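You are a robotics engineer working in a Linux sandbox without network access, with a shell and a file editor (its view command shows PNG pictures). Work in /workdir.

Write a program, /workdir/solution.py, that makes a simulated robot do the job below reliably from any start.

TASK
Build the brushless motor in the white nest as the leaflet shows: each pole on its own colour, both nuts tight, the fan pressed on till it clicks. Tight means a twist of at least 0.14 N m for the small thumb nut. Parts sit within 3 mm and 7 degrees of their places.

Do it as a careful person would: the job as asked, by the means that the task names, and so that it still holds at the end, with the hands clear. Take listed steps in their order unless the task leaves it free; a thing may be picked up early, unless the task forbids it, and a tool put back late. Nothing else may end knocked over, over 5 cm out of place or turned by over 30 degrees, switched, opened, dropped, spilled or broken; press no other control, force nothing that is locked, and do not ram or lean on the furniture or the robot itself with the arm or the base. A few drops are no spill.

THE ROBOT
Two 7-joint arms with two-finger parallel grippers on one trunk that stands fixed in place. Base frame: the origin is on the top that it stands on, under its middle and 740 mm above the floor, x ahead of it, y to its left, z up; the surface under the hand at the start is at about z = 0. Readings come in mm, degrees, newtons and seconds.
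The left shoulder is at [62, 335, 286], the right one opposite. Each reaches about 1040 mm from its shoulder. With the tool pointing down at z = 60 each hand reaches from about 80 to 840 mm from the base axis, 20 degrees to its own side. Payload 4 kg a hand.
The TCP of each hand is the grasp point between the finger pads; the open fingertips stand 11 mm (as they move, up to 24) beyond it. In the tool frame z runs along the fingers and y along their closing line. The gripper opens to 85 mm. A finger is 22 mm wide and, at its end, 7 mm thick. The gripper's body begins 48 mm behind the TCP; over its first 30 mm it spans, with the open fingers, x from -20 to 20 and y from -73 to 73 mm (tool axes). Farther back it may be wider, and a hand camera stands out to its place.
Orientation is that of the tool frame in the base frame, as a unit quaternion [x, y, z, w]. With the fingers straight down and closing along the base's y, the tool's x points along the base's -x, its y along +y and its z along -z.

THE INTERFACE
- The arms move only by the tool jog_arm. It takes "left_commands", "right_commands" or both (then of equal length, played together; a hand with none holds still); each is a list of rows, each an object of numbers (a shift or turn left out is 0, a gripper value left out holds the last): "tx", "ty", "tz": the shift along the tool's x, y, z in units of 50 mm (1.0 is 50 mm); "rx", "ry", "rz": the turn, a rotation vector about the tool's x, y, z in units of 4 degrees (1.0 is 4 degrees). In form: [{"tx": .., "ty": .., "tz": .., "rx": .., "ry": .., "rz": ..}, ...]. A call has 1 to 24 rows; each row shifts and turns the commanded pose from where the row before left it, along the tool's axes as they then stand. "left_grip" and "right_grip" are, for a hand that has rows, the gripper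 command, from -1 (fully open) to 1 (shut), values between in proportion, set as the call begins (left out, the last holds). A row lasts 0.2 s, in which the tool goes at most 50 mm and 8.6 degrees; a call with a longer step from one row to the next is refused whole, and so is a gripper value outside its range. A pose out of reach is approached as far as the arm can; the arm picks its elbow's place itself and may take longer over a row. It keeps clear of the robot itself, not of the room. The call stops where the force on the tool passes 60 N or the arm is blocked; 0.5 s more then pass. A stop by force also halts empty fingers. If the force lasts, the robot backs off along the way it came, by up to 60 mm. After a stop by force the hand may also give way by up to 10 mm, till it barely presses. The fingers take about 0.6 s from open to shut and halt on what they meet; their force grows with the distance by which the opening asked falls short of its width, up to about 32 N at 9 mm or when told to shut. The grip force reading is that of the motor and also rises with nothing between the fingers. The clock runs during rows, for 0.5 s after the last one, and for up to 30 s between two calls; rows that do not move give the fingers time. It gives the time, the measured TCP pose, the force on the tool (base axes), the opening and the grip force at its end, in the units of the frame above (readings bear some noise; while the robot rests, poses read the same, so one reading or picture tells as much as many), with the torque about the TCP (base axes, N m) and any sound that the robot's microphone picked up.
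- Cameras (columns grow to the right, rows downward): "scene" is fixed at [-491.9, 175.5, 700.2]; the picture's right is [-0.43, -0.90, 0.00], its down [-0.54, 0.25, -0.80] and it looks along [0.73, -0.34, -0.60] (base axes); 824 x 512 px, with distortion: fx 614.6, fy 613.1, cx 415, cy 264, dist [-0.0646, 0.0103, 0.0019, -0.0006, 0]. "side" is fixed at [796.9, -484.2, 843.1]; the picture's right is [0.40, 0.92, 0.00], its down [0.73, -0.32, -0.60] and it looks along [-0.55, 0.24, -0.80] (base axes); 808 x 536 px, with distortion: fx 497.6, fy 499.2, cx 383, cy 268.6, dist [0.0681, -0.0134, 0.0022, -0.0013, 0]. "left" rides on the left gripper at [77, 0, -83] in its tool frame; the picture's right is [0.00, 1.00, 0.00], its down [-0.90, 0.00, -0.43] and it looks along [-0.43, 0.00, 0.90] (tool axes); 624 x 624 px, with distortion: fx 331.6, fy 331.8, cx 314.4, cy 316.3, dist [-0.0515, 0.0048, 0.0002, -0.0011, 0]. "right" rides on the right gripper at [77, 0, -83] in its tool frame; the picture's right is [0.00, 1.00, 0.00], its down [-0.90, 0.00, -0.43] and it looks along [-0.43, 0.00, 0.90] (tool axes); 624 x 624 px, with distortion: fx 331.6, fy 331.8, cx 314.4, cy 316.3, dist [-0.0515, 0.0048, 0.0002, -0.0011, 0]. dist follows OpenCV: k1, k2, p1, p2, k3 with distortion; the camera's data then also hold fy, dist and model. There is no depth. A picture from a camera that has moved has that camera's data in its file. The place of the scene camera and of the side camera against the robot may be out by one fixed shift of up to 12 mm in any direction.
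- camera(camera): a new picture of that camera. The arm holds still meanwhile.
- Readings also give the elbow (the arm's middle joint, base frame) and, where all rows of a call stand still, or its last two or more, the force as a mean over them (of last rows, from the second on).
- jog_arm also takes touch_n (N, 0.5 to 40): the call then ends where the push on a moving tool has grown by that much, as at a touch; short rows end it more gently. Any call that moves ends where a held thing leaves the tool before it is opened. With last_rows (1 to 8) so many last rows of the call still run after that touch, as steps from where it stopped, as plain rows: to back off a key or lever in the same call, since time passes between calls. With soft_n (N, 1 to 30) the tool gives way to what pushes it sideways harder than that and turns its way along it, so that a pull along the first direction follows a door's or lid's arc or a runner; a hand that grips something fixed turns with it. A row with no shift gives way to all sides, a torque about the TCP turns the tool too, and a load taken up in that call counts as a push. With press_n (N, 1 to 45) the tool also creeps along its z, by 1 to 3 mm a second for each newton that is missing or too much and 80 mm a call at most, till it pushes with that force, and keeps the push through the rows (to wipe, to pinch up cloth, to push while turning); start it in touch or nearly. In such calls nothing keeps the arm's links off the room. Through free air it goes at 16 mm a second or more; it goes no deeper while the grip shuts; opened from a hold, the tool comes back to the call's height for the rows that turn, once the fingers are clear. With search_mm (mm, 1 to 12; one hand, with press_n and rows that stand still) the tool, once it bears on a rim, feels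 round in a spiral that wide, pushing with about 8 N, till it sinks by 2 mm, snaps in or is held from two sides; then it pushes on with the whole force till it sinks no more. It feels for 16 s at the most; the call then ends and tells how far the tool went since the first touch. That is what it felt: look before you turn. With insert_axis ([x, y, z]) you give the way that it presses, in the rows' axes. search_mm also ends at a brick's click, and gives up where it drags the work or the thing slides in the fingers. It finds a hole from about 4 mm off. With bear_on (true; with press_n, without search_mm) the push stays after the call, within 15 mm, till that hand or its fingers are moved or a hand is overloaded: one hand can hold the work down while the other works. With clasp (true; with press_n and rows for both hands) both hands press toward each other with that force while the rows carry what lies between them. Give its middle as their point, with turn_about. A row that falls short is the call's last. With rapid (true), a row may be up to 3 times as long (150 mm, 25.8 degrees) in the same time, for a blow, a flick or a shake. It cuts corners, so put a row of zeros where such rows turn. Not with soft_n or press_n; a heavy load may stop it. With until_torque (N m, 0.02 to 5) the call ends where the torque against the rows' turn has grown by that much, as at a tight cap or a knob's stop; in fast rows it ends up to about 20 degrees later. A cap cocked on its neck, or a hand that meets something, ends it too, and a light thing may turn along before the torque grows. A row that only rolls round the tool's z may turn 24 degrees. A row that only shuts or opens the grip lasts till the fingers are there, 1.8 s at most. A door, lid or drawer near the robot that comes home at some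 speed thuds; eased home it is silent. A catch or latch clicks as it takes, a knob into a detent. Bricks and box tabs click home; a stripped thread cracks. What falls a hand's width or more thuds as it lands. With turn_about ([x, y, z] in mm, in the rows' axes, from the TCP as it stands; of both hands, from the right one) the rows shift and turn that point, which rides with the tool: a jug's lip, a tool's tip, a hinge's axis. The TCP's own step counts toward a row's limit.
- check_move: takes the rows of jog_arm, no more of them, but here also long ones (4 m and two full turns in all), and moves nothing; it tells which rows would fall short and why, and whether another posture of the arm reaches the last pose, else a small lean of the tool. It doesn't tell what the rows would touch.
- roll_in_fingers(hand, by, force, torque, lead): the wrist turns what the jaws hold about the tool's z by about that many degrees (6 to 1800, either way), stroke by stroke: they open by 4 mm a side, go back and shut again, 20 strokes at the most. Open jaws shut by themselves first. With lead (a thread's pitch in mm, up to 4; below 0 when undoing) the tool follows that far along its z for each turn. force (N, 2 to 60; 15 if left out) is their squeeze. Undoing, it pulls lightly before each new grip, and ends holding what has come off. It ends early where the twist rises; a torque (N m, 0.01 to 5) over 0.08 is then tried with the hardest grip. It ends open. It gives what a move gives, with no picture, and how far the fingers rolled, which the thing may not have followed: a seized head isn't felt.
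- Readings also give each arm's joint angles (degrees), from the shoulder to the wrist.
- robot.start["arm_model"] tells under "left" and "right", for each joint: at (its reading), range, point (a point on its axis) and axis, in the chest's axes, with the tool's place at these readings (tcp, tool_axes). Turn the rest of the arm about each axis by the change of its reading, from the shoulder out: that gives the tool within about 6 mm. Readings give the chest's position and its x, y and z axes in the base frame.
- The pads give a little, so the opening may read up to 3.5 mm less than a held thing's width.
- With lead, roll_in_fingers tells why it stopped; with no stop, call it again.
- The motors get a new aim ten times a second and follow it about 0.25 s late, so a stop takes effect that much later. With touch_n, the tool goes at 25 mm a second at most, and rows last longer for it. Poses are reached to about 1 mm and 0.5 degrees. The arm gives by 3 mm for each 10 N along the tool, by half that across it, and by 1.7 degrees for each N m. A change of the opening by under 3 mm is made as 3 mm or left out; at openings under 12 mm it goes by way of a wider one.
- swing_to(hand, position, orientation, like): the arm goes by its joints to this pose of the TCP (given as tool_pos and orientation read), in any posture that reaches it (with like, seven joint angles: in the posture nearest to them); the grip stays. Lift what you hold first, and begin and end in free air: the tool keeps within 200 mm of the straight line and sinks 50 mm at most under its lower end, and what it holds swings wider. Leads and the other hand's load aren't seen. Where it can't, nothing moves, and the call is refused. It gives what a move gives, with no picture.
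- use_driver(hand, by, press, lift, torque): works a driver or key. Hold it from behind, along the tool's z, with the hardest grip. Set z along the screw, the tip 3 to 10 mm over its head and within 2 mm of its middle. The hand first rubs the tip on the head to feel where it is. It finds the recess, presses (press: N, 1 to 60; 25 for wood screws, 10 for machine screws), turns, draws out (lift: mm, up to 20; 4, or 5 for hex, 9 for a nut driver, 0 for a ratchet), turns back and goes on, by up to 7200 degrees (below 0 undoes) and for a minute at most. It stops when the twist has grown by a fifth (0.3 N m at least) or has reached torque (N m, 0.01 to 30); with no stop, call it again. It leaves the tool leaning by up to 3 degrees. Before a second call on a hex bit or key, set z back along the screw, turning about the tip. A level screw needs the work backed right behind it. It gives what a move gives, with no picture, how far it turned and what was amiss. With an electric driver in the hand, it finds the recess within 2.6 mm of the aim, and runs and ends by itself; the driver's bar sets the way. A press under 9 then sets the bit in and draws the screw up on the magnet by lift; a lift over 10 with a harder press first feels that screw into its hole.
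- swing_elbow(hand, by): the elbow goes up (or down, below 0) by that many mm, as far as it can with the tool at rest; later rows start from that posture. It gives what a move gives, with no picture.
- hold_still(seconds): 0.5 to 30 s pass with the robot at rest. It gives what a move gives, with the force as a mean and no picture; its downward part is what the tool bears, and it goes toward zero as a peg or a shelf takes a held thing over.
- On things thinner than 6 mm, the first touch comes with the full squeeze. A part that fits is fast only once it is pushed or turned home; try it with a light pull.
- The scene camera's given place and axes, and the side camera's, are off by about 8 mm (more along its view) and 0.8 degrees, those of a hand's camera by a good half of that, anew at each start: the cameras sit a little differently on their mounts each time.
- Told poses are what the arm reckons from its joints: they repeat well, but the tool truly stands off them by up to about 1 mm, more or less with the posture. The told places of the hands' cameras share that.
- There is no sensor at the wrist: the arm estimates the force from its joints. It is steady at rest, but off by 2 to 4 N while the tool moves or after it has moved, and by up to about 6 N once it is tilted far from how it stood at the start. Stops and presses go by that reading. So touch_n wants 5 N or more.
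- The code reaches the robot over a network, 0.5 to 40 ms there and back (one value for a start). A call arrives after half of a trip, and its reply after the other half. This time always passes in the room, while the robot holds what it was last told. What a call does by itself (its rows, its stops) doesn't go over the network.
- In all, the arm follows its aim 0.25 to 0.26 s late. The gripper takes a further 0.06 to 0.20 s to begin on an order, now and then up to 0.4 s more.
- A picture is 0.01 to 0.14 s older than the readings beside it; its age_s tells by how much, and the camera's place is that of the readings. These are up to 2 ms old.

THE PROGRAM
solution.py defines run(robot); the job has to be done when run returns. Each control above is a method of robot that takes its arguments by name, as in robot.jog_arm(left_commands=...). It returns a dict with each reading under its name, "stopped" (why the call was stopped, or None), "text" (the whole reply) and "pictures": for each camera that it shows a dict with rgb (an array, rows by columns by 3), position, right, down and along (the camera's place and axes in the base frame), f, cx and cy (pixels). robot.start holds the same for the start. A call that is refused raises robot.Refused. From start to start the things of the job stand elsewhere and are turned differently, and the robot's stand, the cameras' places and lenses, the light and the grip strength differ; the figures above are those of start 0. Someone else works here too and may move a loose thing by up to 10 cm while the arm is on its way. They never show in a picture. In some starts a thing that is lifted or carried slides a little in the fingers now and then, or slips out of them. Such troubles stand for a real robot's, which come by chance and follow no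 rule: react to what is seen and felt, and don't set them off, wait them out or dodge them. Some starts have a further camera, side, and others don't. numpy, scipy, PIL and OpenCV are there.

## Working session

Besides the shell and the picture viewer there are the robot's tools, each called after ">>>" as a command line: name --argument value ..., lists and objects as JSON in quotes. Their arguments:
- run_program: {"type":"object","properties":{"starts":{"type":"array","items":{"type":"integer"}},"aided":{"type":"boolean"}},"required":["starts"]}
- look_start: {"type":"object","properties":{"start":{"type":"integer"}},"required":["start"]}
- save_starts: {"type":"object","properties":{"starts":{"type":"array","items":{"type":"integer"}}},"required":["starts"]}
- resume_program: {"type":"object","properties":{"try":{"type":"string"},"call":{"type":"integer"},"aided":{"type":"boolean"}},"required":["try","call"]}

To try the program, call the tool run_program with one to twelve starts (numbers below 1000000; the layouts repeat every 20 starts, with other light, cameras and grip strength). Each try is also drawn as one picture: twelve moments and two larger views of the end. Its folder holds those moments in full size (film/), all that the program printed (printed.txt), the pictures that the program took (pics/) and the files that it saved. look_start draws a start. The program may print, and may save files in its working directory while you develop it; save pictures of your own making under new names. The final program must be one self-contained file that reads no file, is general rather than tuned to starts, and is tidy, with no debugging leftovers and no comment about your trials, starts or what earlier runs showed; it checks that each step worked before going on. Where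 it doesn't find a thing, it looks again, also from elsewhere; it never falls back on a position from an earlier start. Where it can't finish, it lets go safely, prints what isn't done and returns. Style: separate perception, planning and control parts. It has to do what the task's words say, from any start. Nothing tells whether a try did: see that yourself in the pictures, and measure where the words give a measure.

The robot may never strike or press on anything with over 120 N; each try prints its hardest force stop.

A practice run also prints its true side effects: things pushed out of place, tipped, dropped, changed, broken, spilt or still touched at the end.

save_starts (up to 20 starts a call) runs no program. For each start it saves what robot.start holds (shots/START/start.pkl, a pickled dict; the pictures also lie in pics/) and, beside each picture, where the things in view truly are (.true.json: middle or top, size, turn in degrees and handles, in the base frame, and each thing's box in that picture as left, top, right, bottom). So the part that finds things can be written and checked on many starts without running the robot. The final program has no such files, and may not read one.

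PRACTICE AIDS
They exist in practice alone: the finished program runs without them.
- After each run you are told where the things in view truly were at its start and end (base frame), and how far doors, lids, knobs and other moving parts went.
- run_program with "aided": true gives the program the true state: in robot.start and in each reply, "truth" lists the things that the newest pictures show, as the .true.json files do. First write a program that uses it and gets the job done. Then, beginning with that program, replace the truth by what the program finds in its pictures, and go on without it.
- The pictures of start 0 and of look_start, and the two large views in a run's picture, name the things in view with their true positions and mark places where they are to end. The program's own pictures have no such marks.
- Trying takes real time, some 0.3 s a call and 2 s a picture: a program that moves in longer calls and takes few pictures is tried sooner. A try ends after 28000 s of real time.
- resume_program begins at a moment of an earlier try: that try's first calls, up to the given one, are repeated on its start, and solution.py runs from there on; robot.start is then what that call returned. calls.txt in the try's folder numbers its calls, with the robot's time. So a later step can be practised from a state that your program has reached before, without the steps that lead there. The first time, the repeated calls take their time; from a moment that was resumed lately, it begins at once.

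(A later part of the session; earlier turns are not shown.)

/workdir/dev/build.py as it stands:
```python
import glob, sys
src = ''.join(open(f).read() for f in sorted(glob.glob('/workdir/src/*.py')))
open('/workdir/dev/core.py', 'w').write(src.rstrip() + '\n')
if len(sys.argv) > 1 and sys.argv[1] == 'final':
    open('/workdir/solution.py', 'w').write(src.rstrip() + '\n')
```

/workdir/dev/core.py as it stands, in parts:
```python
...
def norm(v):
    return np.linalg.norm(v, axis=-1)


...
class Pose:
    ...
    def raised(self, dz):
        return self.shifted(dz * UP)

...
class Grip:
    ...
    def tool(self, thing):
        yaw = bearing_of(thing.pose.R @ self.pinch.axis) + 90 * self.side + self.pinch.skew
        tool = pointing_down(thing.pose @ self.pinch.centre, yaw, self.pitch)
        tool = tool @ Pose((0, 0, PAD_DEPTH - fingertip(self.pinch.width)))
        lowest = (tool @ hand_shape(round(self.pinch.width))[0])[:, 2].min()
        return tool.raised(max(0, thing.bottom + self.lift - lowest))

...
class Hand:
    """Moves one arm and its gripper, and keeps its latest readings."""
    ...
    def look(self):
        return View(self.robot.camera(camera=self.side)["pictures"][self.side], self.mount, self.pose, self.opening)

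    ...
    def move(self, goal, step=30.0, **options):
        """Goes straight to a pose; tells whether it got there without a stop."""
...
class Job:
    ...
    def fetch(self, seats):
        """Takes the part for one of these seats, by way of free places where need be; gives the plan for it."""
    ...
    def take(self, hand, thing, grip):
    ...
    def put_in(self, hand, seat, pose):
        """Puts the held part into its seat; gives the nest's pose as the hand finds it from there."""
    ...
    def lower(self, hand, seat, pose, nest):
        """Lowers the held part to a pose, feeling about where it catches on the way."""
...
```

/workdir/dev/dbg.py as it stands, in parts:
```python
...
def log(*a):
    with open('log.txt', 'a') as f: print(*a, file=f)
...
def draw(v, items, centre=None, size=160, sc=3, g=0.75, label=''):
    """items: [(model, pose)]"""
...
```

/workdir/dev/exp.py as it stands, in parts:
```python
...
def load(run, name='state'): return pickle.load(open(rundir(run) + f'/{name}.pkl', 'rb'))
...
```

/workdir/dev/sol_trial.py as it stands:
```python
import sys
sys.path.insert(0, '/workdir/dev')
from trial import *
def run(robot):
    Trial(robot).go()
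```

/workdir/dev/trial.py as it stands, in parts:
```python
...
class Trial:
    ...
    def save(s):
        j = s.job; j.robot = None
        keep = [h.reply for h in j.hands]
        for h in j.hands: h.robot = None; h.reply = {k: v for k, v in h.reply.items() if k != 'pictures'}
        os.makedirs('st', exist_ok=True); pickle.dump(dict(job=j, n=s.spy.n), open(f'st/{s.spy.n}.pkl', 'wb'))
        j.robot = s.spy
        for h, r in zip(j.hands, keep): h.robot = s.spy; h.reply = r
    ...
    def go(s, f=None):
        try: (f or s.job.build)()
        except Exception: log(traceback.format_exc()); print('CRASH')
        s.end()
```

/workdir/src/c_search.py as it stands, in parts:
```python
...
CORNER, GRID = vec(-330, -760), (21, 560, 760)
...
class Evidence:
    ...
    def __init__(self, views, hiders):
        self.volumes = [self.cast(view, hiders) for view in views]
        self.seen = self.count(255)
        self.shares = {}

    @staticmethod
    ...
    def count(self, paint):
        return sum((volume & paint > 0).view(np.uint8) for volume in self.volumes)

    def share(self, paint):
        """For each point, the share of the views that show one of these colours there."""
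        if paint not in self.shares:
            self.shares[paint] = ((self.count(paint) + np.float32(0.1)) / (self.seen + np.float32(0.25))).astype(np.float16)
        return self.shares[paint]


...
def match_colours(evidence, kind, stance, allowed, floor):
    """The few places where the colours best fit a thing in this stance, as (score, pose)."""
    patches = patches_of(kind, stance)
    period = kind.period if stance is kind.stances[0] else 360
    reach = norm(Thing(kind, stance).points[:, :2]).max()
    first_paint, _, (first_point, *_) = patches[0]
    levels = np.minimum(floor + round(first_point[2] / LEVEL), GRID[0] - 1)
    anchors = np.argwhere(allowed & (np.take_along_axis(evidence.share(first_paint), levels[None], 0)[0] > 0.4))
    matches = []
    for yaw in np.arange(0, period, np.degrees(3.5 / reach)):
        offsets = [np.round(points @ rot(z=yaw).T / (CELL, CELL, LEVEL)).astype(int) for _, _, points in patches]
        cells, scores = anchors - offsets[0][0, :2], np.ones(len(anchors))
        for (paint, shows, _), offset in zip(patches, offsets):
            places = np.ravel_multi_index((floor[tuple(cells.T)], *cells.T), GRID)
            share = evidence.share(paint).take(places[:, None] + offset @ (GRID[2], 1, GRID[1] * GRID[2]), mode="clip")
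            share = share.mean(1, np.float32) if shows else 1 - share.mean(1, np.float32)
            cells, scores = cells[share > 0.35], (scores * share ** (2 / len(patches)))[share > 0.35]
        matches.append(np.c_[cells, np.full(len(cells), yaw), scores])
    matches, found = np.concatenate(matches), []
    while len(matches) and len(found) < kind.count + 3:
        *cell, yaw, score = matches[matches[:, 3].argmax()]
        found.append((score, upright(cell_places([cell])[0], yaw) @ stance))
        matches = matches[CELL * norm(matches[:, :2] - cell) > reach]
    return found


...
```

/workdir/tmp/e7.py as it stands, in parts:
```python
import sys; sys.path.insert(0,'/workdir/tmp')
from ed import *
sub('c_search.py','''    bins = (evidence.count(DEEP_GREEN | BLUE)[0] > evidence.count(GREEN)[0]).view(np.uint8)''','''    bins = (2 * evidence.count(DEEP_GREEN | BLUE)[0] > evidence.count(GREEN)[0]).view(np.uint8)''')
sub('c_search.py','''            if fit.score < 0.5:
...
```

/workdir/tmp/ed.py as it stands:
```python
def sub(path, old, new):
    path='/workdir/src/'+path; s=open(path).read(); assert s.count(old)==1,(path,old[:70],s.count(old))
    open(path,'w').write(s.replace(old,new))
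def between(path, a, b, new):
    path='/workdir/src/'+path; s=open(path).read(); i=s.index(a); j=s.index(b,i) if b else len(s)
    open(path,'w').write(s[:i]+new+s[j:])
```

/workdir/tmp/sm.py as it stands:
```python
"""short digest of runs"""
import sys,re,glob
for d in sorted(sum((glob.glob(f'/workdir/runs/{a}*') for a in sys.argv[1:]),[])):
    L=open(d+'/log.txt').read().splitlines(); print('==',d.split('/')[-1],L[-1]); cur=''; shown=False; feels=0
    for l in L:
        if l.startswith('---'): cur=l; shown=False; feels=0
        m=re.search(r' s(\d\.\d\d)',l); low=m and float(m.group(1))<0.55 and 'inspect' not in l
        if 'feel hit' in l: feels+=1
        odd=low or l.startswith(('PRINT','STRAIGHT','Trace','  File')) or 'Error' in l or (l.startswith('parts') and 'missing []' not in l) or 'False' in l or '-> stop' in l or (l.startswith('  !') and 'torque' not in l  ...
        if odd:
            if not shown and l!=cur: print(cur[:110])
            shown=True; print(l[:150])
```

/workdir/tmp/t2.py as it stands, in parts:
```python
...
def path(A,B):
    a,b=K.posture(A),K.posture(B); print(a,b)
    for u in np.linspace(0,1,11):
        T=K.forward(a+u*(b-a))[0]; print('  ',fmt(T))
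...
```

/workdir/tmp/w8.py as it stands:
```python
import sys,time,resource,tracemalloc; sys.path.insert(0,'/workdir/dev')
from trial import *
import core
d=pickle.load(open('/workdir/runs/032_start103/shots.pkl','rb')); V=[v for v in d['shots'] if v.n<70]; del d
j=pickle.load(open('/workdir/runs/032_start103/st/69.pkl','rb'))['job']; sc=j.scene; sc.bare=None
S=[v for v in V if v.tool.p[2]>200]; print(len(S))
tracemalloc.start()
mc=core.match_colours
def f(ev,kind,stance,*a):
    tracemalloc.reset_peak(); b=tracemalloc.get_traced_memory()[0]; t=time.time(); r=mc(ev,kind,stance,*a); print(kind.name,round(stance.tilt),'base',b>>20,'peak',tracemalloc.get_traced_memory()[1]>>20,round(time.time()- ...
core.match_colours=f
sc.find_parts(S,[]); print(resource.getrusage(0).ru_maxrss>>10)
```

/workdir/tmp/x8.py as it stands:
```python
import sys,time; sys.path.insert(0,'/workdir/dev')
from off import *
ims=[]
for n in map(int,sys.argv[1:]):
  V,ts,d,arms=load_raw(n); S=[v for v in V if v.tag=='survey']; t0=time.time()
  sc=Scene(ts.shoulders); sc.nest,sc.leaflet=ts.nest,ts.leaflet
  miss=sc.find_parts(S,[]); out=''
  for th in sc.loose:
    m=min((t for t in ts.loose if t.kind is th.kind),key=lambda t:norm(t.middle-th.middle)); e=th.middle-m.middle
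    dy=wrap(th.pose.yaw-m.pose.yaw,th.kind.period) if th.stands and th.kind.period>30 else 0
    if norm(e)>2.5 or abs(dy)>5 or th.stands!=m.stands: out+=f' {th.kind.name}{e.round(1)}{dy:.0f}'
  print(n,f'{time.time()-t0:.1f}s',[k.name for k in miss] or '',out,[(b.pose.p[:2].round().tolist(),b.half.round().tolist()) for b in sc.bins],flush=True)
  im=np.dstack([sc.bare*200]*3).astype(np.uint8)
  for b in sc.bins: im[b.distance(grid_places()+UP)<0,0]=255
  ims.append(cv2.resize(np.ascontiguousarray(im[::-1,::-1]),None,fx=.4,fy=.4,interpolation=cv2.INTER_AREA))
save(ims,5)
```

```bash
cd /workdir; cat > tmp/e8.py <<'EOF'
import sys; sys.path.insert(0,'/workdir/tmp')
from ed import *
sub('c_search.py','''        self.seen = self.count(255)
        self.shares = {}
''','''        self.seen = self.count(255)
''')
sub('c_search.py','''        if paint not in self.shares:
            self.shares[paint] = ((self.count(paint) + np.float32(0.1)) / (self.seen + np.float32(0.25))).astype(np.float16)
        return self.shares[paint]
''','''        return (self.count(paint) + np.float32(0.1)) / (self.seen + np.float32(0.25))
''')
sub('c_search.py','''    first_paint, _, (first_point, *_) = patches[0]
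''','''    shares = {paint: evidence.share(paint) for paint in {paint for paint, _, _ in patches}}
    first_paint, _, (first_point, *_) = patches[0]
''')
sub('c_search.py','''np.take_along_axis(evidence.share(first_paint), levels''','''np.take_along_axis(shares[first_paint], levels''')
sub('c_search.py','''            share = evidence.share(paint).take(places[:, None] + offset @ (GRID[2], 1, GRID[1] * GRID[2]), mode="clip")
            share = share.mean(1, np.float32) if shows else 1 - share.mean(1, np.float32)
''','''            share = shares[paint].take(places[:, None] + offset @ (GRID[2], 1, GRID[1] * GRID[2]), mode="clip").mean(1)
            share = share if shows else 1 - share
''')
EOF
python3 tmp/e8.py; python3 dev/build.py; python3 tmp/w8.py | tail -8;  python3 tmp/x8.py 60 71; cp dev/sol_trial.py solution.py
```

```text
housing 0 base 173 peak 241 0.0
housing 90 base 173 peak 241 0.1
bearing 0 base 173 peak 241 0.0
rear flange 0 base 173 peak 241 0.2
thumb nut 0 base 173 peak 241 0.0
thumb nut 90 base 173 peak 241 0.1
fan 0 base 173 peak 241 0.0
485
60 18.7s   thumb nut[3.  0.3 0.1]0 [([256.0, 470.0], [88.0, 126.0]), ([-48.0, 707.0], [51.0, 110.0])]
71 27.7s   yellow pole[ 2.5 -0.9  0.3]0 [([716.0, 522.0], [110.0, 72.0]), ([714.0, -444.0], [122.0, 74.0])]
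```

>>> run_program --starts '[140,146,147,149,152,157]' --aided true

```text
start 140: the program ran to its end; ended at 1436 s after 642 calls; force stops 0; side effects: none; picture: runs/035_start140/film.png
truly, at the start (base frame, mm): front flange middle [158.0, -193.0, 36.0], turned -175.0 degrees; red stator pole middle [679.0, -254.0, 18.0], turned 13.0 degrees; yellow stator pole middle [583.0, -247.0, 18.0], turned 154.0 degrees; blue stator pole middle [549.0, -323.0, 22.0], turned -55.0 degrees; red stator pole middle [402.0, -506.0, 18.0], turned 151.0 degrees; yellow stator pole middle [425.0, -233.0, 22.0], turned -70.0 degrees; blue stator pole middle [337.0, -424.0, 18.0], turned 18.0 degrees; magnet rotor middle [297.0, -21.0, 56.0], turned -45.0 degrees; connection ring middle [95.0, 78.0, 6.0], turned -169.0 degrees; stator housing middle [74.0, 208.0, 24.0], turned -28.0 degrees; rear bearing middle [385.0, -115.0, 4.0], turned -170.0 degrees; rear flange middle [529.0, -182.0, 5.0], turned 175.0 degrees; small thumb nut middle [530.0, -399.0, 7.0], turned 165.0 degrees; small thumb nut middle [226.0, -269.0, 7.0], turned 66.0 degrees; cooling fan middle [72.0, -135.0, 8.0], turned -91.0 degrees; leaflet middle [525.0, 82.0, 133.0], turned -51.0 degrees
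truly, at the end (base frame, mm): front flange middle [318.0, -177.0, 68.0], turned 136.0 degrees; red stator pole middle [336.0, -181.0, 58.0], turned -15.0 degrees; yellow stator pole middle [331.0, -164.0, 58.0], turned 46.0 degrees; blue stator pole middle [313.0, -159.0, 58.0], turned 106.0 degrees; red stator pole middle [300.0, -172.0, 58.0], turned 166.0 degrees; yellow stator pole middle [305.0, -190.0, 58.0], turned -135.0 degrees; blue stator pole middle [323.0, -194.0, 58.0], turned -75.0 degrees; magnet rotor middle [318.0, -177.0, 64.0], turned -86.0 degrees; connection ring middle [318.0, -177.0, 78.0], turned 105.0 degrees; stator housing middle [318.0, -176.0, 64.0], turned -45.0 degrees; rear bearing middle [318.0, -176.0, 90.0], turned -150.0 degrees; rear flange middle [318.0, -176.0, 93.0], turned 135.0 degrees; small thumb nut middle [292.0, -152.0, 104.0], turned -108.0 degrees; small thumb nut middle [344.0, -202.0, 104.0], turned 54.0 degrees; cooling fan middle [318.0, -177.0, 112.0], turned -46.0 degrees; parts bin middle [-46.0, 760.0, 30.0], turned -42.0 degrees
388 Trouble: the rear flange is not where it was
642 The motor is built.

start 146: the program ran to its end; ended at 1624 s after 705 calls; force stops 0; side effects: none; picture: runs/035_start146/film.png
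truly, at the start (base frame, mm): front flange middle [295.0, 221.0, 36.0], turned -85.0 degrees; red stator pole middle [398.0, -255.0, 18.0], turned -56.0 degrees; yellow stator pole middle [400.0, -12.0, 18.0], turned 109.0 degrees; blue stator pole middle [270.0, -23.0, 18.0], turned -172.0 degrees; red stator pole middle [309.0, -72.0, 22.0], turned -118.0 degrees; yellow stator pole middle [505.0, -277.0, 18.0], turned 121.0 degrees; blue stator pole middle [175.0, -141.0, 18.0], turned 180.0 degrees; magnet rotor middle [395.0, 175.0, 56.0], turned -90.0 degrees; connection ring middle [167.0, 91.0, 6.0], turned -87.0 degrees; stator housing middle [415.0, 267.0, 24.0], turned 111.0 degrees; rear bearing middle [233.0, -133.0, 4.0], turned -115.0 degrees; rear flange middle [188.0, -51.0, 5.0], turned 59.0 degrees; small thumb nut middle [428.0, -315.0, 7.0], turned 25.0 degrees; small thumb nut middle [289.0, -275.0, 7.0], turned 132.0 degrees; cooling fan middle [383.0, 402.0, 8.0], turned 87.0 degrees; leaflet middle [648.0, 58.0, 133.0], turned -82.0 degrees
truly, at the end (base frame, mm): front flange middle [300.0, 50.0, 68.0], turned -90.0 degrees; red stator pole middle [310.0, 34.0, 58.0], turned -60.0 degrees; yellow stator pole middle [281.0, 50.0, 58.0], turned -179.0 degrees; blue stator pole middle [310.0, 66.0, 58.0], turned 60.0 degrees; red stator pole middle [291.0, 66.0, 58.0], turned 120.0 degrees; yellow stator pole middle [319.0, 50.0, 58.0], turned 0.0 degrees; blue stator pole middle [291.0, 34.0, 58.0], turned -120.0 degrees; magnet rotor middle [300.0, 50.0, 64.0], turned -62.0 degrees; connection ring middle [300.0, 50.0, 78.0], turned -120.0 degrees; stator housing middle [300.0, 50.0, 64.0], turned 169.0 degrees; rear bearing middle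 [300.0, 50.0, 90.0], turned -103.0 degrees; rear flange middle [300.0, 50.0, 93.0], turned 90.0 degrees; small thumb nut middle [300.0, 86.0, 104.0], turned 104.0 degrees; small thumb nut middle [300.0, 14.0, 104.0], turned 175.0 degrees; cooling fan middle [300.0, 50.0, 112.0], turned 76.0 degrees
253 Trouble: the rotor slipped out of the fingers
301 Trouble: the rotor is not where it was
351 Trouble: the rotor is not where it was
705 The motor is built.

start 147: the program ran to its end; ended at 1254 s after 609 calls; force stops 0; side effects: none; picture: runs/035_start147/film.png
truly, at the start (base frame, mm): front flange middle [270.0, 153.0, 36.0], turned 12.0 degrees; red stator pole middle [265.0, -379.0, 18.0], turned 10.0 degrees; yellow stator pole middle [380.0, -46.0, 18.0], turned 1.0 degrees; blue stator pole middle [155.0, -57.0, 18.0], turned 174.0 degrees; red stator pole middle [122.0, 74.0, 18.0], turned -165.0 degrees; yellow stator pole middle [441.0, 106.0, 18.0], turned -136.0 degrees; blue stator pole middle [442.0, 65.0, 18.0], turned -68.0 degrees; magnet rotor middle [395.0, 175.0, 56.0], turned -90.0 degrees; connection ring middle [468.0, 266.0, 6.0], turned 118.0 degrees; stator housing middle [338.0, 337.0, 24.0], turned -133.0 degrees; rear bearing middle [210.0, 9.0, 4.0], turned -111.0 degrees; rear flange middle [427.0, -283.0, 5.0], turned -162.0 degrees; small thumb nut middle [225.0, -274.0, 7.0], turned 73.0 degrees; small thumb nut middle [414.0, -147.0, 7.0], turned 143.0 degrees; cooling fan middle [173.0, 310.0, 8.0], turned -156.0 degrees; leaflet middle [608.0, -9.0, 133.0], turned -88.0 degrees
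truly, at the end (base frame, mm): front flange middle [300.0, 50.0, 68.0], turned 91.0 degrees; red stator pole middle [291.0, 66.0, 58.0], turned 121.0 degrees; yellow stator pole middle [319.0, 50.0, 58.0], turned 1.0 degrees; blue stator pole middle [291.0, 34.0, 58.0], turned -120.0 degrees; red stator pole middle [310.0, 34.0, 58.0], turned -58.0 degrees; yellow stator pole middle [282.0, 50.0, 58.0], turned -180.0 degrees; blue stator pole middle [309.0, 66.0, 58.0], turned 61.0 degrees; magnet rotor middle [300.0, 50.0, 64.0], turned -59.0 degrees; connection ring middle [301.0, 50.0, 78.0], turned 62.0 degrees; stator housing middle [301.0, 50.0, 64.0], turned 128.0 degrees; rear bearing middle [300.0, 50.0, 90.0], turned -79.0 degrees; rear flange middle [300.0, 50.0, 93.0], turned -90.0 degrees; small thumb nut middle [300.0, 86.0, 104.0], turned 134.0 degrees; small thumb nut middle [301.0, 14.0, 104.0], turned 148.0 degrees; cooling fan middle [300.0, 50.0, 112.0], turned 179.0 degrees
609 The motor is built.

start 149: the program ran to its end; ended at 1258 s after 522 calls; force stops 0; side effects: none; picture: runs/035_start149/film.png
truly, at the start (base frame, mm): front flange middle [315.0, 349.0, 36.0], turned 18.0 degrees; red stator pole middle [227.0, -133.0, 18.0], turned -91.0 degrees; yellow stator pole middle [368.0, -309.0, 22.0], turned -40.0 degrees; blue stator pole middle [436.0, -49.0, 18.0], turned -49.0 degrees; red stator pole middle [389.0, -110.0, 18.0], turned -38.0 degrees; yellow stator pole middle [179.0, -203.0, 18.0], turned 47.0 degrees; blue stator pole middle [383.0, -53.0, 18.0], turned -159.0 degrees; magnet rotor middle [395.0, 75.0, 56.0], turned -90.0 degrees; connection ring middle [312.0, 215.0, 6.0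], turned -99.0 degrees; stator housing middle [163.0, -14.0, 24.0], turned 106.0 degrees; rear bearing middle [246.0, 163.0, 4.0], turned -178.0 degrees; rear flange middle [558.0, -313.0, 5.0], turned -71.0 degrees; small thumb nut middle [199.0, -362.0, 7.0], turned 86.0 degrees; small thumb nut middle [164.0, -271.0, 7.0], turned -76.0 degrees; cooling fan middle [412.0, 300.0, 8.0], turned 68.0 degrees; leaflet middle [610.0, 77.0, 133.0], turned -96.0 degrees
truly, at the end (base frame, mm): front flange middle [300.0, -50.0, 68.0], turned -90.0 degrees; red stator pole middle [291.0, -34.0, 58.0], turned 121.0 degrees; yellow stator pole middle [282.0, -50.0, 58.0], turned -180.0 degrees; blue stator pole middle [309.0, -34.0, 58.0], turned 60.0 degrees; red stator pole middle [309.0, -67.0, 58.0], turned -60.0 degrees; yellow stator pole middle [325.0, -50.0, 59.0], turned 0.0 degrees; blue stator pole middle [291.0, -66.0, 58.0], turned -120.0 degrees; magnet rotor middle [395.0, 75.0, 56.0], turned -90.0 degrees; connection ring middle [312.0, 215.0, 6.0], turned -99.0 degrees; stator housing middle [163.0, -14.0, 24.0], turned 106.0 degrees; rear bearing middle [246.0, 163.0, 4.0], turned -178.0 degrees; rear flange middle [558.0, -313.0, 5.0], turned -71.0 degrees; small thumb nut middle [199.0, -362.0, 7.0], turned 86.0 degrees; small thumb nut middle [164.0, -271.0, 7.0], turned -76.0 degrees; cooling fan middle [412.0, 300.0, 8.0], turned 68.0 degrees
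269 Trouble: a yellow pole is not in its seat
317 Trouble: no yellow pole was found that a hand can take
368 Trouble: no yellow pole was found that a hand can take
416 Trouble: no yellow pole was found that a hand can take
467 Trouble: no yellow pole was found that a hand can take
517 Trouble: no yellow pole was found that a hand can take
522 Not done: yellow pole, rotor, connection ring, housing, bearing, rear flange, thumb nut, thumb nut, fan

start 152: the program ran to its end; ended at 1340 s after 614 calls; force stops 0; side effects: none; picture: runs/035_start152/film.png
truly, at the start (base frame, mm): front flange middle [173.0, 223.0, 36.0], turned 49.0 degrees; red stator pole middle [462.0, -319.0, 18.0], turned 159.0 degrees; yellow stator pole middle [241.0, -351.0, 18.0], turned 60.0 degrees; blue stator pole middle [169.0, -26.0, 18.0], turned -155.0 degrees; red stator pole middle [400.0, -429.0, 18.0], turned 9.0 degrees; yellow stator pole middle [67.0, -228.0, 18.0], turned -33.0 degrees; blue stator pole middle [345.0, -123.0, 18.0], turned 131.0 degrees; magnet rotor middle [395.0, 75.0, 56.0], turned -90.0 degrees; connection ring middle [407.0, 274.0, 6.0], turned 134.0 degrees; stator housing middle [447.0, -11.0, 24.0], turned -153.0 degrees; rear bearing middle [179.0, -228.0, 4.0], turned 107.0 degrees; rear flange middle [272.0, 73.0, 5.0], turned -18.0 degrees; small thumb nut middle [444.0, -83.0, 7.0], turned 96.0 degrees; small thumb nut middle [453.0, -186.0, 7.0], turned 95.0 degrees; cooling fan middle [351.0, 354.0, 8.0], turned 42.0 degrees; leaflet middle [618.0, 59.0, 133.0], turned -96.0 degrees
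truly, at the end (base frame, mm): front flange middle [300.0, -51.0, 68.0], turned 90.0 degrees; red stator pole middle [310.0, -66.0, 58.0], turned -60.0 degrees; yellow stator pole middle [282.0, -50.0, 58.0], turned 178.0 degrees; blue stator pole middle [309.0, -34.0, 58.0], turned 60.0 degrees; red stator pole middle [291.0, -34.0, 58.0], turned 119.0 degrees; yellow stator pole middle [319.0, -50.0, 58.0], turned 0.0 degrees; blue stator pole middle [291.0, -66.0, 58.0], turned -120.0 degrees; magnet rotor middle [300.0, -51.0, 64.0], turned -120.0 degrees; connection ring middle [300.0, -50.0, 78.0], turned 60.0 degrees; stator housing middle [300.0, -50.0, 64.0], turned 173.0 degrees; rear bearing middle [300.0, -51.0, 90.0], turned 106.0 degrees; rear flange middle [300.0, -51.0, 93.0], turned -90.0 degrees; small thumb nut middle [300.0, -87.0, 104.0], turned 51.0 degrees; small thumb nut middle [300.0, -15.0, 104.0], turned 29.0 degrees; cooling fan middle [300.0, -51.0, 112.0], turned 37.0 degrees
614 The motor is built.

start 157: the program ran to its end; ended at 1342 s after 590 calls; force stops 0; side effects: none; picture: runs/035_start157/film.png
truly, at the start (base frame, mm): front flange middle [392.0, 106.0, 36.0], turned -49.0 degrees; red stator pole middle [94.0, -77.0, 18.0], turned -101.0 degrees; yellow stator pole middle [422.0, -169.0, 18.0], turned -98.0 degrees; blue stator pole middle [381.0, 28.0, 18.0], turned 174.0 degrees; red stator pole middle [160.0, 146.0, 18.0], turned -115.0 degrees; yellow stator pole middle [285.0, 16.0, 6.0], turned 37.0 degrees; blue stator pole middle [196.0, -300.0, 18.0], turned 77.0 degrees; magnet rotor middle [345.0, 225.0, 56.0], turned -90.0 degrees; connection ring middle [273.0, 500.0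, 6.0], turned -117.0 degrees; stator housing middle [272.0, 289.0, 24.0], turned 0.0 degrees; rear bearing middle [216.0, -237.0, 4.0], turned 124.0 degrees; rear flange middle [385.0, -85.0, 5.0], turned -90.0 degrees; small thumb nut middle [406.0, -252.0, 7.0], turned 128.0 degrees; small thumb nut middle [105.0, -172.0, 7.0], turned 48.0 degrees; cooling fan middle [386.0, 329.0, 8.0], turned -161.0 degrees; leaflet middle [575.0, 147.0, 133.0], turned -96.0 degrees
truly, at the end (base frame, mm): front flange middle [250.0, 100.0, 68.0], turned -90.0 degrees; yellow stator pole middle [232.0, 100.0, 58.0], turned -180.0 degrees; blue stator pole middle [259.0, 116.0, 58.0], turned 60.0 degrees; red stator pole middle [261.0, 84.0, 58.0], turned -58.0 degrees; yellow stator pole middle [269.0, 100.0, 58.0], turned 2.0 degrees; blue stator pole middle [242.0, 83.0, 58.0], turned -119.0 degrees; magnet rotor middle [251.0, 100.0, 64.0], turned -110.0 degrees; connection ring middle [251.0, 99.0, 78.0], turned 90.0 degrees; stator housing middle [251.0, 100.0, 64.0], turned -36.0 degrees; rear bearing middle [251.0, 100.0, 90.0], turned 89.0 degrees; rear flange middle [251.0, 100.0, 93.0], turned -89.0 degrees; small thumb nut middle [250.0, 136.0, 104.0], turned 40.0 degrees; small thumb nut middle [251.0, 64.0, 104.0], turned 86.0 degrees; cooling fan middle [251.0, 100.0, 112.0], turned 98.0 degrees
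590 The motor is built.
```

```bash
cd /workdir; python3 tmp/sm.py 035 | cut -c1-140 | grep -v "measure_load fan" | head -90
```

```text
== 035_start140 END 642 t1436 real 2506
--- 291 t524 housing r [ 73. 208.  24.] -> stop [230. 100.   0.] tilt 0 pitch -10 w56/72 c18
--- 384 t660 rear flange r [ 529. -181.    4.] pitch 0 w56/72 c8
    388 look rear flange: [-3.6 -0.8  0. ] 0deg s0.05 l558 truth-est [-42.2  34.1   0.6] dyaw -1 tilt 0
PRINT 388 Trouble: the rear flange is not where it was
--- 456 t807 thumb nut l [ 226. -269.    7.] pitch 0 w20/36 c7
    508 check thumb nut False [-0.9 -0.5 -0.1] 0.0deg s0.45 l188 truth-est [ 1.1 -0.3 -0.4] dyaw 0 tilt 0
--- 515 t1074 thumb nut r [ 532. -398.    7.] pitch 0 w20/36 c10
    571 check thumb nut False [ 0.2  0.2 -0.1] -0.1deg s0.49 l190 truth-est [-0.6  0.5 -0.5] dyaw 0 tilt 0
--- 578 t1348 fan l [  71. -135.    8.] pitch 0 w44/60 c6
    613 feel hit [-0.2 -0.5  1.6] F[-1.  0.  2.]
PRINT 642 The motor is built.
== 035_start146 END 705 t1624 real 2546
--- 70 t164 front flange r [295. 220.  36.] pitch 0 w56/72 c11
    80 measure_load front flange: [-0.8  0.2 -0. ] 0.3deg s0.46 l466
    84 measure_load front flange: [ 0.1 -0.  -0.1] -0.3deg s0.48 l466
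--- 242 t453 rotor l [395. 175.  56.] pitch 0 w6/22 c3
  ! 253 jog_a l  at [395.3 174.7 142.8] F [-0.1  0.7 -0.3] w 0.0 t 470.6 stopped in row 2 (left hand): the held thing left the tool; the com
PRINT 253 Trouble: the rotor slipped out of the fingers
--- 298 t571 rotor r [297.  52.  63.] pitch 0 w6/22 c10
    301 look rotor: [0. 0. 0.] 0deg s0.00 l0 truth-est [ 98.1 122.8  -7.2] dyaw 0 tilt 0
PRINT 301 Trouble: the rotor is not where it was
--- 348 t699 rotor l [297.  48.  67.] pitch 0 w6/22 c10
    351 look rotor: [0. 0. 0.] 0deg s0.00 l0 truth-est [ 97.8 126.8 -10.8] dyaw 0 tilt 0
PRINT 351 Trouble: the rotor is not where it was
--- 461 t957 bearing l [ 232. -133.    4.] pitch 0 w22/38 c5
    503 feel hit [-0.6 -0.2 26.1] F[0. 0. 0.]
    517 feel hit [300.9  49.5 142.1] F[ 1. -1.  1.]
    534 check bearing True [-0.6  0.1 -0. ] -0.1deg s0.52 l183 truth-est [ 0.3 -0.1  0.1] dyaw 0 tilt 1
--- 557 t1067 thumb nut l [ 288. -275.    7.] pitch 0 w20/36 c9
    607 check thumb nut True [-0.6 -0.  -0.2] 0.3deg s0.52 l194 truth-est [ 0.1 -0.8 -0.5] dyaw 0 tilt 0
--- 660 t1560 fan l [383. 402.   8.] pitch 0 w44/60 c5
PRINT 705 The motor is built.
== 035_start147 END 609 t1254 real 2166
--- 70 t162 front flange r [270. 155.  37.] -> stop [150. 200.   0.] tilt 0 pitch 0 w9.5/26 c33
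--- 158 t313 red pole r [121.  76.  18.] pitch 0 w12/28 c10
    182 feel hit [ 0.6 -0.5  5.6] F[-2. -1.  1.]
    188 feel hit [-0.4  0.4  5.4] F[-1. -2. -0.]
--- 249 t425 red pole r [ 266. -378.   18.] -> stop [ 370. -400.    0.] tilt 0 pitch -20 w24/40 c22
    262 measure_load red pole: [ 0.   0.  -0.1] 0.1deg s0.44 l194
--- 535 t1148 fan r [172. 312.   8.] -> stop [150. 200.   0.] tilt 0 pitch -10 w44/60 c18
--- 560 t1199 fan r [150. 200.   8.] pitch 0 w44/60 c3
    592 feel hit [300.4  51.2 144. ] F[ 0. -1.  0.]
PRINT 609 The motor is built.
== 035_start149 END 522 t1258 real 1403
--- 70 t163 front flange r [314. 349.  37.] -> stop [110. 140.   0.] tilt 0 pitch 10 w9.5/26 c28
--- 91 t220 front flange r [110. 140.  36.] pitch 0 w56/72 c12
    101 measure_load front flange: [ 0.1  0.2 -0.1] -0.1deg s0.52 l434
--- 235 t431 red pole l [ 227. -133.   18.] pitch 0 w12/28 c9
    262 check yellow pole False [0. 0. 0.] 0.0deg s0.00 l22 truth-est [5.8 0.  1.1] dyaw -1 tilt 24
PRINT 269 Trouble: a yellow pole is not in its seat
--- 314 t598 yellow pole r [334. -53.  50.] -> stop [150. 120.   0.] tilt 0 pitch 0 w24/40 c29
PRINT 317 Trouble: no yellow pole was found that a hand can take
--- 364 t749 yellow pole l [334. -53.  50.] -> stop [ 170. -160.    0.] tilt 0 pitch 0 w24/40 c26
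PRINT 368 Trouble: no yellow pole was found that a hand can take
--- 413 t900 yellow pole r [334. -53.  50.] -> stop [150. 120.   0.] tilt 0 pitch 0 w24/40 c28
PRINT 416 Trouble: no yellow pole was found that a hand can take
--- 463 t1048 yellow pole l [334. -52.  50.] -> stop [ 170. -160.    0.] tilt 0 pitch 0 w24/40 c26
PRINT 467 Trouble: no yellow pole was found that a hand can take
--- 513 t1199 yellow pole r [334. -49.  50.] -> stop [150. 120.   0.] tilt 0 pitch 0 w24/40 c27
PRINT 517 Trouble: no yellow pole was found that a hand can take
PRINT 522 Not done: yellow pole, rotor, connection ring, housing, bearing, rear flange, thumb nut, thumb nut, fan
== 035_start152 END 614 t1340 real 2209
--- 71 t166 front flange r [174. 223.  37.] -> stop [110. 100.   0.] tilt 0 pitch 0 w9.5/26 c27
--- 91 t218 front flange r [110. 100.  36.] pitch 0 w56/72 c13
    101 measure_load front flange: [-0.5  0.2 -0. ] 0.1deg s0.51 l429
    105 measure_load front flange: [ 0.1 -0.  -0.2] 0.0deg s0.50 l423
--- 212 t405 blue pole r [ 345. -123.   18.] -> stop [130.  80.   0.] tilt 0 pitch 0 w24/40 c24
--- 216 t428 yellow pole l [  67. -228.   18.] -> stop [ 150. -120.    0.] tilt 0 pitch -20 w12/28 c20
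--- 267 t507 blue pole l [ 344. -122.   18.] -> stop [ 150. -120.   36.] tilt 180 pitch 0 w24/40 c73
--- 271 t533 blue pole l [ 345. -123.   18.] -> stop [ 150. -120.    0.] tilt 0 pitch 0 w24/40 c20
--- 384 t698 bearing l [ 180. -228.    4.] pitch 0 w22/38 c3
    428 feel hit [300.8 -50.1 142.2] F[-0. -2. -1.]
--- 571 t1288 fan l [351. 354.   8.] pitch 0 w44/60 c9
PRINT 614 The motor is built.
== 035_start157 END 590 t1342 real 2311
--- 136 t284 blue pole r [380.  28.  18.] pitch 0 w12/28 c6
    160 feel hit [-0.6 -0.   0.2] F[1. 1. 3.]
--- 218 t420 yellow pole l [285.  17.   6.] -> stop [123. -16.   6.] tilt 90 pitch -30 w36/43 c77
--- 239 t464 yellow pole r [130.   0.   6.] -> stop [ 90. 120.   0.] tilt 0 pitch -20 w24/40 c34
--- 549 t1288 fan l [386. 329.   8.] pitch 0 w44/60 c4
PRINT 590 The motor is built.
```

```bash
cd /workdir; awk '/^--- 2[2-9]/{p=1} p' runs/035_start149/log.txt | head -75 | cut -c1-150
```

```text
--- 235 t431 red pole l [ 227. -133.   18.] pitch 0 w12/28 c9
    239 look red pole: [0.  0.5 0. ] 1deg s1.00 l123 truth-est [-0.2 -0.  -0. ] dyaw -1 tilt 0
    245 width 12.0
    246 measure_load red pole: [0.2 0.1 0. ] -0.1deg s0.98 l63
    250 measure_load red pole: [ 0.   0.  -0.1] -0.0deg s0.95 l63
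    250 nest_in nest: [ 0.3  0.2 -0.1] 0.0deg s1.00 l88
    254 feel free [-0.1  2.6 16.3] F[-0.  1. -0.]
    258 feel hit [ 0.2 -0.9 10. ] F[-0.  0.  1.]
    262 check yellow pole False [0. 0. 0.] 0.0deg s0.00 l22 truth-est [5.8 0.  1.1] dyaw -1 tilt 24
    269 inspect red pole [ 0.1 -0.2  0.6] tilt 0.2 d0.7 s1.00 truth-est [ 0.5 -0.2 -0. ] dyaw 1 tilt 0
    269 inspect yellow pole [0.5 0.4 0.2] tilt 0.9 d1.0 s1.00 truth-est [ 1.   0.3 -0. ] dyaw -0 tilt 0
    269 inspect blue pole [-0.3 -0.2  0.3] tilt 1.3 d0.7 s1.00 truth-est [ 0.4  0.7 -0. ] dyaw -0 tilt 0
    269 inspect red pole [ 0.1 -0.   0.3] tilt 0.6 d0.5 s1.00 truth-est [-0.6 -0.3 -0. ] dyaw -0 tilt 0
    269 inspect yellow pole None s0.34 truth-est [6.  0.2 1. ] dyaw -0 tilt 25
    269 inspect blue pole [ 0.2 -0.1  0.6] tilt 0.6 d0.8 s1.00 truth-est [-0.5 -0.2 -0. ] dyaw -0 tilt 0
PRINT 269 Trouble: a yellow pole is not in its seat
FREE 269
    279 inspect red pole [ 0.4 -0.2  0.4] tilt 0.5 d0.6 s1.00 truth-est [ 0.6 -0.2 -0. ] dyaw 1 tilt 0
    279 inspect yellow pole [0.4 0.  0.5] tilt 0.9 d1.1 s1.00 truth-est [ 1.1  0.3 -0. ] dyaw 0 tilt 0
    279 inspect blue pole [0.2 0.8 0.3] tilt 0.6 d0.6 s1.00 truth-est [ 0.6  0.7 -0. ] dyaw 0 tilt 0
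    279 inspect red pole [0.7 0.3 0.4] tilt 1.7 d0.9 s1.00 truth-est [-0.4 -0.3 -0. ] dyaw 0 tilt 0
    279 inspect yellow pole None s0.31 truth-est [6.1 0.3 1. ] dyaw 0 tilt 25
    279 inspect blue pole [0.  0.1 0.3] tilt 0.5 d0.5 s1.00 truth-est [-0.4 -0.2 -0. ] dyaw 0 tilt 0
parts 314 missing [] lying []
--- 314 t598 yellow pole r [334. -53.  50.] -> stop [150. 120.   0.] tilt 0 pitch 0 w24/40 c29
    317 look yellow pole: [-6.2  2.3  0.1] 4deg s0.94 l120 truth-est [-2.6  0.3  8.8] dyaw 0 tilt 25
PRINT 317 Trouble: no yellow pole was found that a hand can take
FREE 317
    327 inspect red pole [-0.8  0.1  0.1] tilt 1.8 d0.6 s0.99 truth-est [ 0.7 -0.2  0. ] dyaw 1 tilt 0
    327 inspect yellow pole [0.6 0.1 0.4] tilt 0.6 d1.2 s1.00 truth-est [1.2 0.3 0. ] dyaw -0 tilt 0
    327 inspect blue pole [-0.1  0.9  0.1] tilt 1.0 d0.5 s1.00 truth-est [0.7 0.7 0. ] dyaw -0 tilt 0
    327 inspect red pole [-0.1  0.4  0.3] tilt 0.7 d0.5 s1.00 truth-est [-0.3 -0.3  0. ] dyaw -0 tilt 0
    327 inspect yellow pole None s0.30 truth-est [6.2 0.3 1. ] dyaw -0 tilt 25
    327 inspect blue pole [-0.3  0.2  0.2] tilt 0.4 d0.6 s1.00 truth-est [-0.3 -0.2  0. ] dyaw -0 tilt 0
parts 364 missing [] lying []
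--- 364 t749 yellow pole l [334. -53.  50.] -> stop [ 170. -160.    0.] tilt 0 pitch 0 w24/40 c26
    368 look yellow pole: [-6.1  2.3  0.1] 2deg s0.68 l128 truth-est [-2.5  0.5  8.7] dyaw 1 tilt 25
PRINT 368 Trouble: no yellow pole was found that a hand can take
FREE 368
    378 inspect red pole [0.8 0.3 0.4] tilt 1.4 d0.7 s1.00 truth-est [ 0.6 -0.1 -0.1] dyaw 1 tilt 0
    378 inspect yellow pole [ 0.5 -0.3  0.3] tilt 0.8 d1.0 s0.99 truth-est [ 1.1  0.4 -0.1] dyaw 0 tilt 0
    378 inspect blue pole [-0.   0.3  0.4] tilt 0.4 d0.7 s1.00 truth-est [ 0.6  0.8 -0.1] dyaw 0 tilt 0
    378 inspect red pole [0.3 0.2 0.5] tilt 1.0 d0.7 s1.00 truth-est [-0.4 -0.2 -0.1] dyaw 0 tilt 0
    378 inspect yellow pole None s0.30 truth-est [6.1 0.4 0.9] dyaw 0 tilt 25
    378 inspect blue pole [ 0.2 -0.3  0.6] tilt 0.8 d0.7 s1.00 truth-est [-0.4 -0.1 -0.1] dyaw 0 tilt 0
parts 413 missing [] lying []
--- 413 t900 yellow pole r [334. -53.  50.] -> stop [150. 120.   0.] tilt 0 pitch 0 w24/40 c28
    416 look yellow pole: [-6.8  2.   0.1] 2deg s0.97 l120 truth-est [-2.2  0.7  8.8] dyaw 1 tilt 25
PRINT 416 Trouble: no yellow pole was found that a hand can take
FREE 416
    426 inspect red pole [-0.5  0.5  0.1] tilt 1.6 d0.7 s0.99 truth-est [ 0.7 -0.1 -0.1] dyaw 1 tilt 0
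    426 inspect yellow pole [ 0.6 -0.4  0.1] tilt 0.8 d1.1 s1.00 truth-est [ 1.2  0.4 -0.1] dyaw -0 tilt 0
    426 inspect blue pole [0.1 0.5 0.2] tilt 0.2 d0.5 s1.00 truth-est [ 0.7  0.8 -0.1] dyaw -0 tilt 0
    426 inspect red pole [-0.1  0.4  0.6] tilt 0.6 d0.7 s1.00 truth-est [-0.3 -0.2 -0.1] dyaw -0 tilt 0
    426 inspect yellow pole None s0.41 truth-est [6.2 0.3 0.9] dyaw -0 tilt 25
    426 inspect blue pole [-0.5  0.5  0.2] tilt 0.9 d0.5 s1.00 truth-est [-0.3 -0.1 -0.1] dyaw -0 tilt 0
parts 463 missing [] lying []
--- 463 t1048 yellow pole l [334. -52.  50.] -> stop [ 170. -160.    0.] tilt 0 pitch 0 w24/40 c26
    467 look yellow pole: [-6.2  1.9  0.1] 4deg s0.80 l128 truth-est [-2.6  0.5  8.8] dyaw 1 tilt 25
PRINT 467 Trouble: no yellow pole was found that a hand can take
FREE 467
    477 inspect red pole [ 0.5 -0.3  0.7] tilt 0.7 d0.8 s1.00 truth-est [ 0.5 -0.3 -0.2] dyaw 1 tilt 0
    477 inspect yellow pole [0.5 0.2 0.6] tilt 0.9 d1.2 s0.99 truth-est [ 1.   0.1 -0.2] dyaw 0 tilt 0
    477 inspect blue pole [0.8 0.5 0.4] tilt 1.0 d0.8 s0.98 truth-est [ 0.5  0.6 -0.2] dyaw 0 tilt 0
    477 inspect red pole [ 0.7 -0.4  0.5] tilt 1.6 d0.8 s1.00 truth-est [-0.5 -0.4 -0.2] dyaw 0 tilt 0
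    477 inspect yellow pole None s0.31 truth-est [6.  0.2 0.8] dyaw 0 tilt 25
    477 inspect blue pole [-0.2  0.   0.3] tilt 0.2 d0.5 s1.00 truth-est [-0.5 -0.3 -0.2] dyaw 0 tilt 0
parts 513 missing [] lying []
--- 513 t1199 yellow pole r [334. -49.  50.] -> stop [150. 120.   0.] tilt 0 pitch 0 w24/40 c27
    517 look yellow pole: [-6.8 -1.7  0.1] 1deg s0.91 l120 truth-est [-2.3  0.9  8.8] dyaw 0 tilt 25
PRINT 517 Trouble: no yellow pole was found that a hand can take
FREE 517
PRINT 522 Not done: yellow pole, rotor, connection ring, housing, bearing, rear flange, thumb nut, thumb nut, fan
END 522 t1258 real 1403
```

```bash
cd /workdir; awk '/^--- 1[0-9][0-9]/{p=1} /^--- 235/{p=0} p' runs/035_start149/log.txt | grep "^---\|feel" | cut -c1-130;  awk '$1>=250 && $1<=262' runs/035_start149/moves.txt | cut -c1-130; cat > tmp/x10.py <<'EOF'
import sys; sys.path.insert(0,'/workdir/dev')
from trial import *
d=pickle.load(open(f'/workdir/runs/035_start149/shots.pkl','rb'))
ims=[]
for v in d['shots']:
    if 200<v.n<=269 and norm(v.tool.p[:2]-(300,-50))<40:
        t=[(t['name'][:3],t['centre'],t['tilt']) for t in v.truth if 'pole' in t['name'] and t['centre'][2]>50 and t['tilt']>1]; print(v.n,t)
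        ims.append(draw(v,[],centre=(300,-50,76),size=200,sc=2,label=f"{v.n}"))
save(ims,4)
EOF
python3 tmp/x10.py
```

```text
--- 113 t249 red pole r [ 390. -110.   18.] pitch 0 w12/28 c5
    131 feel hit [-0.3 -0.   0.3] F[-2.  0.  2.]
--- 135 t285 blue pole r [436. -50.  18.] pitch 0 w12/28 c5
    152 feel hit [0.1 1.  0. ] F[-2. -1.  2.]
--- 156 t314 yellow pole r [ 368. -309.   22.] pitch 0 w12/28 c9
    174 feel free [ 0.5 -0.3  0.1] F[-2. -3.  3.]
--- 178 t350 blue pole r [384. -53.  18.] pitch 0 w12/28 c6
    197 feel free [ 0.3  3.3 16.6] F[-2. -1.  0.]
    201 feel hit [ 0.  -0.1  9.7] F[-2. -1. -2.]
--- 205 t382 yellow pole l [ 179. -203.   18.] pitch 0 w12/28 c7
    227 feel free [ 0.2 -3.4 16.8] F[-0.  0.  1.]
    231 feel hit [-0.7  0.1 10.6] F[1. 1. 1.]
251 jog_a l  at [288.6 -31.1 132.1] F [-0.8  1.6 -0.3] w 12.0 t 461.8  
252 jog_a l  at [289.7 -30.7 130.9] F [-0.3  0.6 -0.8] w 12.0 t 462.5  
253 jog_a l  at [288.8 -31.6 129.2] F [ 0.4  1.6 -0.2] w 12.0 t 463.2  
254 jog_a l {'touch_n': 6.0} at [289.3 -31.6 106.6] F [-0.3  1.2 -0.3] w 12.0 t 466.8  
255 jog_a l  at [290.7 -33.6 109.1] F [-1.2  2.2 -1.1] w 12.0 t 467.5  
256 jog_a l  at [290.7 -33.3 107.7] F [-0.7  1.7 -0.2] w 12.0 t 468.2  
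257 jog_a l  at [290.7 -33.5 106.3] F [-0.1  0.8 -0.5] w 12.0 t 468.9  
258 jog_a l {'touch_n': 6.0} at [291.3 -34.4 100.3] F [-0.5  0.1  1.3] w 12.0 t 470.8 stopped in row 7 (left hand): the force on t
259 jog_a l  at [290.8 -33.6 100.5] F [0.  0.1 0. ] w 12.0 t 471.5  
260 jog_a l {'left_grip': 0.58} at [290.8 -33.7 100.5] F [ 0.9 -0.4  0. ] w 17.7 t 473.0  
261 jog_a l  at [290.4 -33.3 141.1] F [ 0.1  0.4 -3.8] w 17.7 t 474.1  
205 []
223 []
235 []
250 []
262 [('yel', [325.0, -50.0, 59.0], 24)]
265 [('yel', [325.0, -50.0, 59.0], 25)]
267 [('yel', [325.0, -50.0, 59.0], 25)]
269 [('yel', [325.0, -50.0, 59.0], 25)]
```

View /workdir/tmp/a.png

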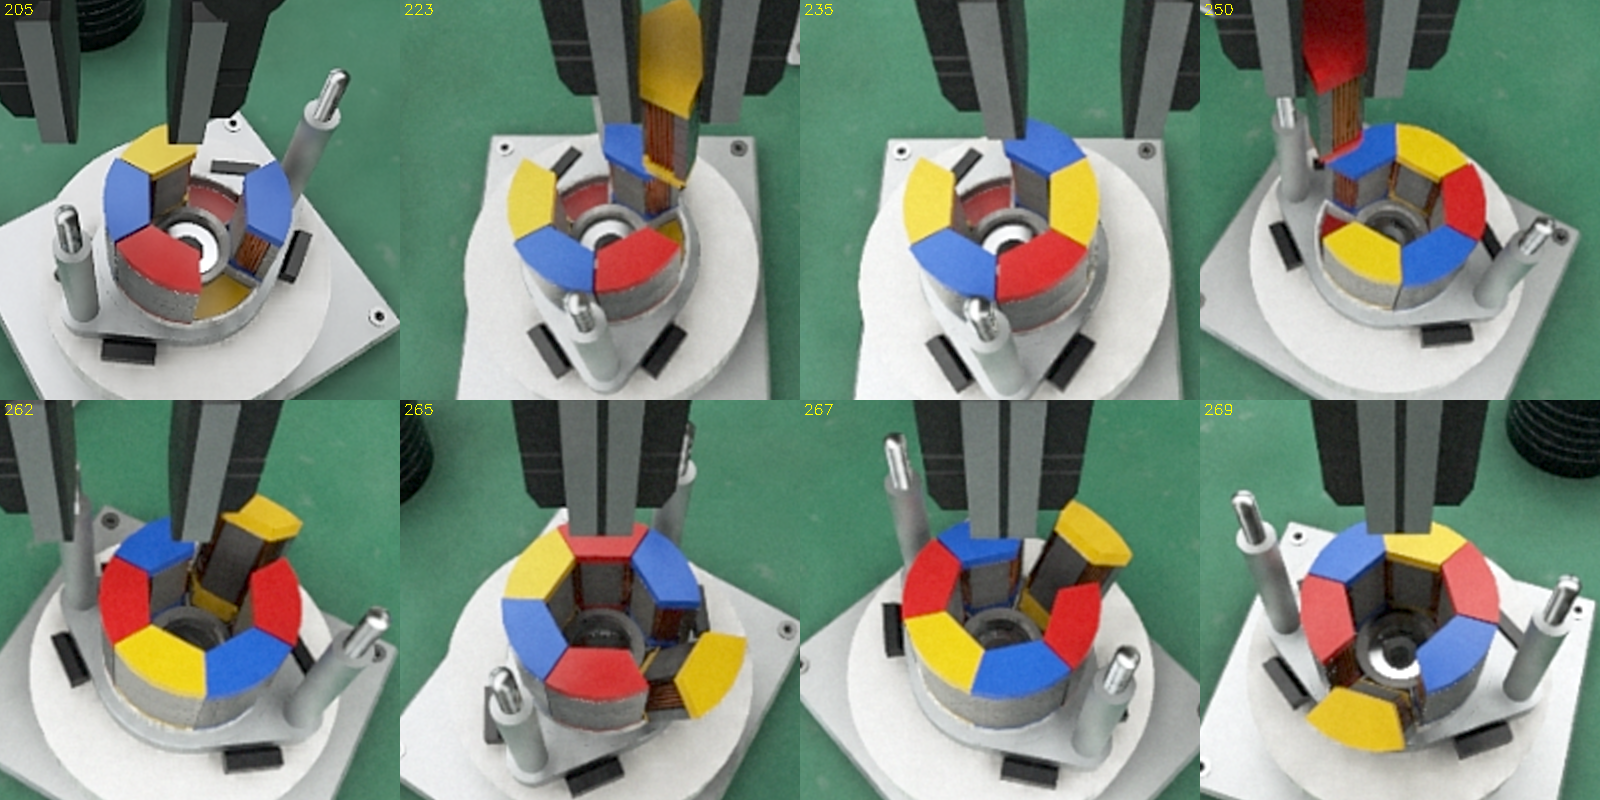

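```bash
cd /workdir; cat > solution.py <<'EOF'
import sys
sys.path.insert(0, '/workdir/dev')
from trial import *
def run(robot):
    T = Trial(robot, '/workdir/runs/035_start149/st/235.pkl'); j = T.job
    def peek(h, what):
        v = h.look(); log('PEEK', what, h.pose.p, [(t['name'][:3], t['centre'], t['tilt']) for t in v.truth if 'pole' in t['name'] and (t['tilt'] > 0 or t['centre'][2] > 58)])
    jog = Hand.jog
    def spy_jog(h, *a, **k):
        r = jog(h, *a, **k)
        if norm(h.pose.p[:2] - j.scene.nest.p[:2]) < 40: peek(h, k)
        return r
    Hand.jog = spy_jog
    def f():
        plan = j.fetch([s for s in j.steps[1] if s not in j.done])
        j.put_in(plan.hand, plan.seat, plan.pose)
        plan.hand.move(plan.hand.pose.raised(40), 15)
    T.go(f)
EOF
head -3 runs/035_start149/calls.txt | cut -c1-200; sed -n 234,237p runs/035_start149/calls.txt | cut -c1-120
```

```text
1 1.0 s jog_arm
2 1.7 s jog_arm
3 2.4 s jog_arm
234 430.6 s jog_arm
235 430.6 s camera
236 434.5 s jog_arm
237 436.9 s jog_arm
```

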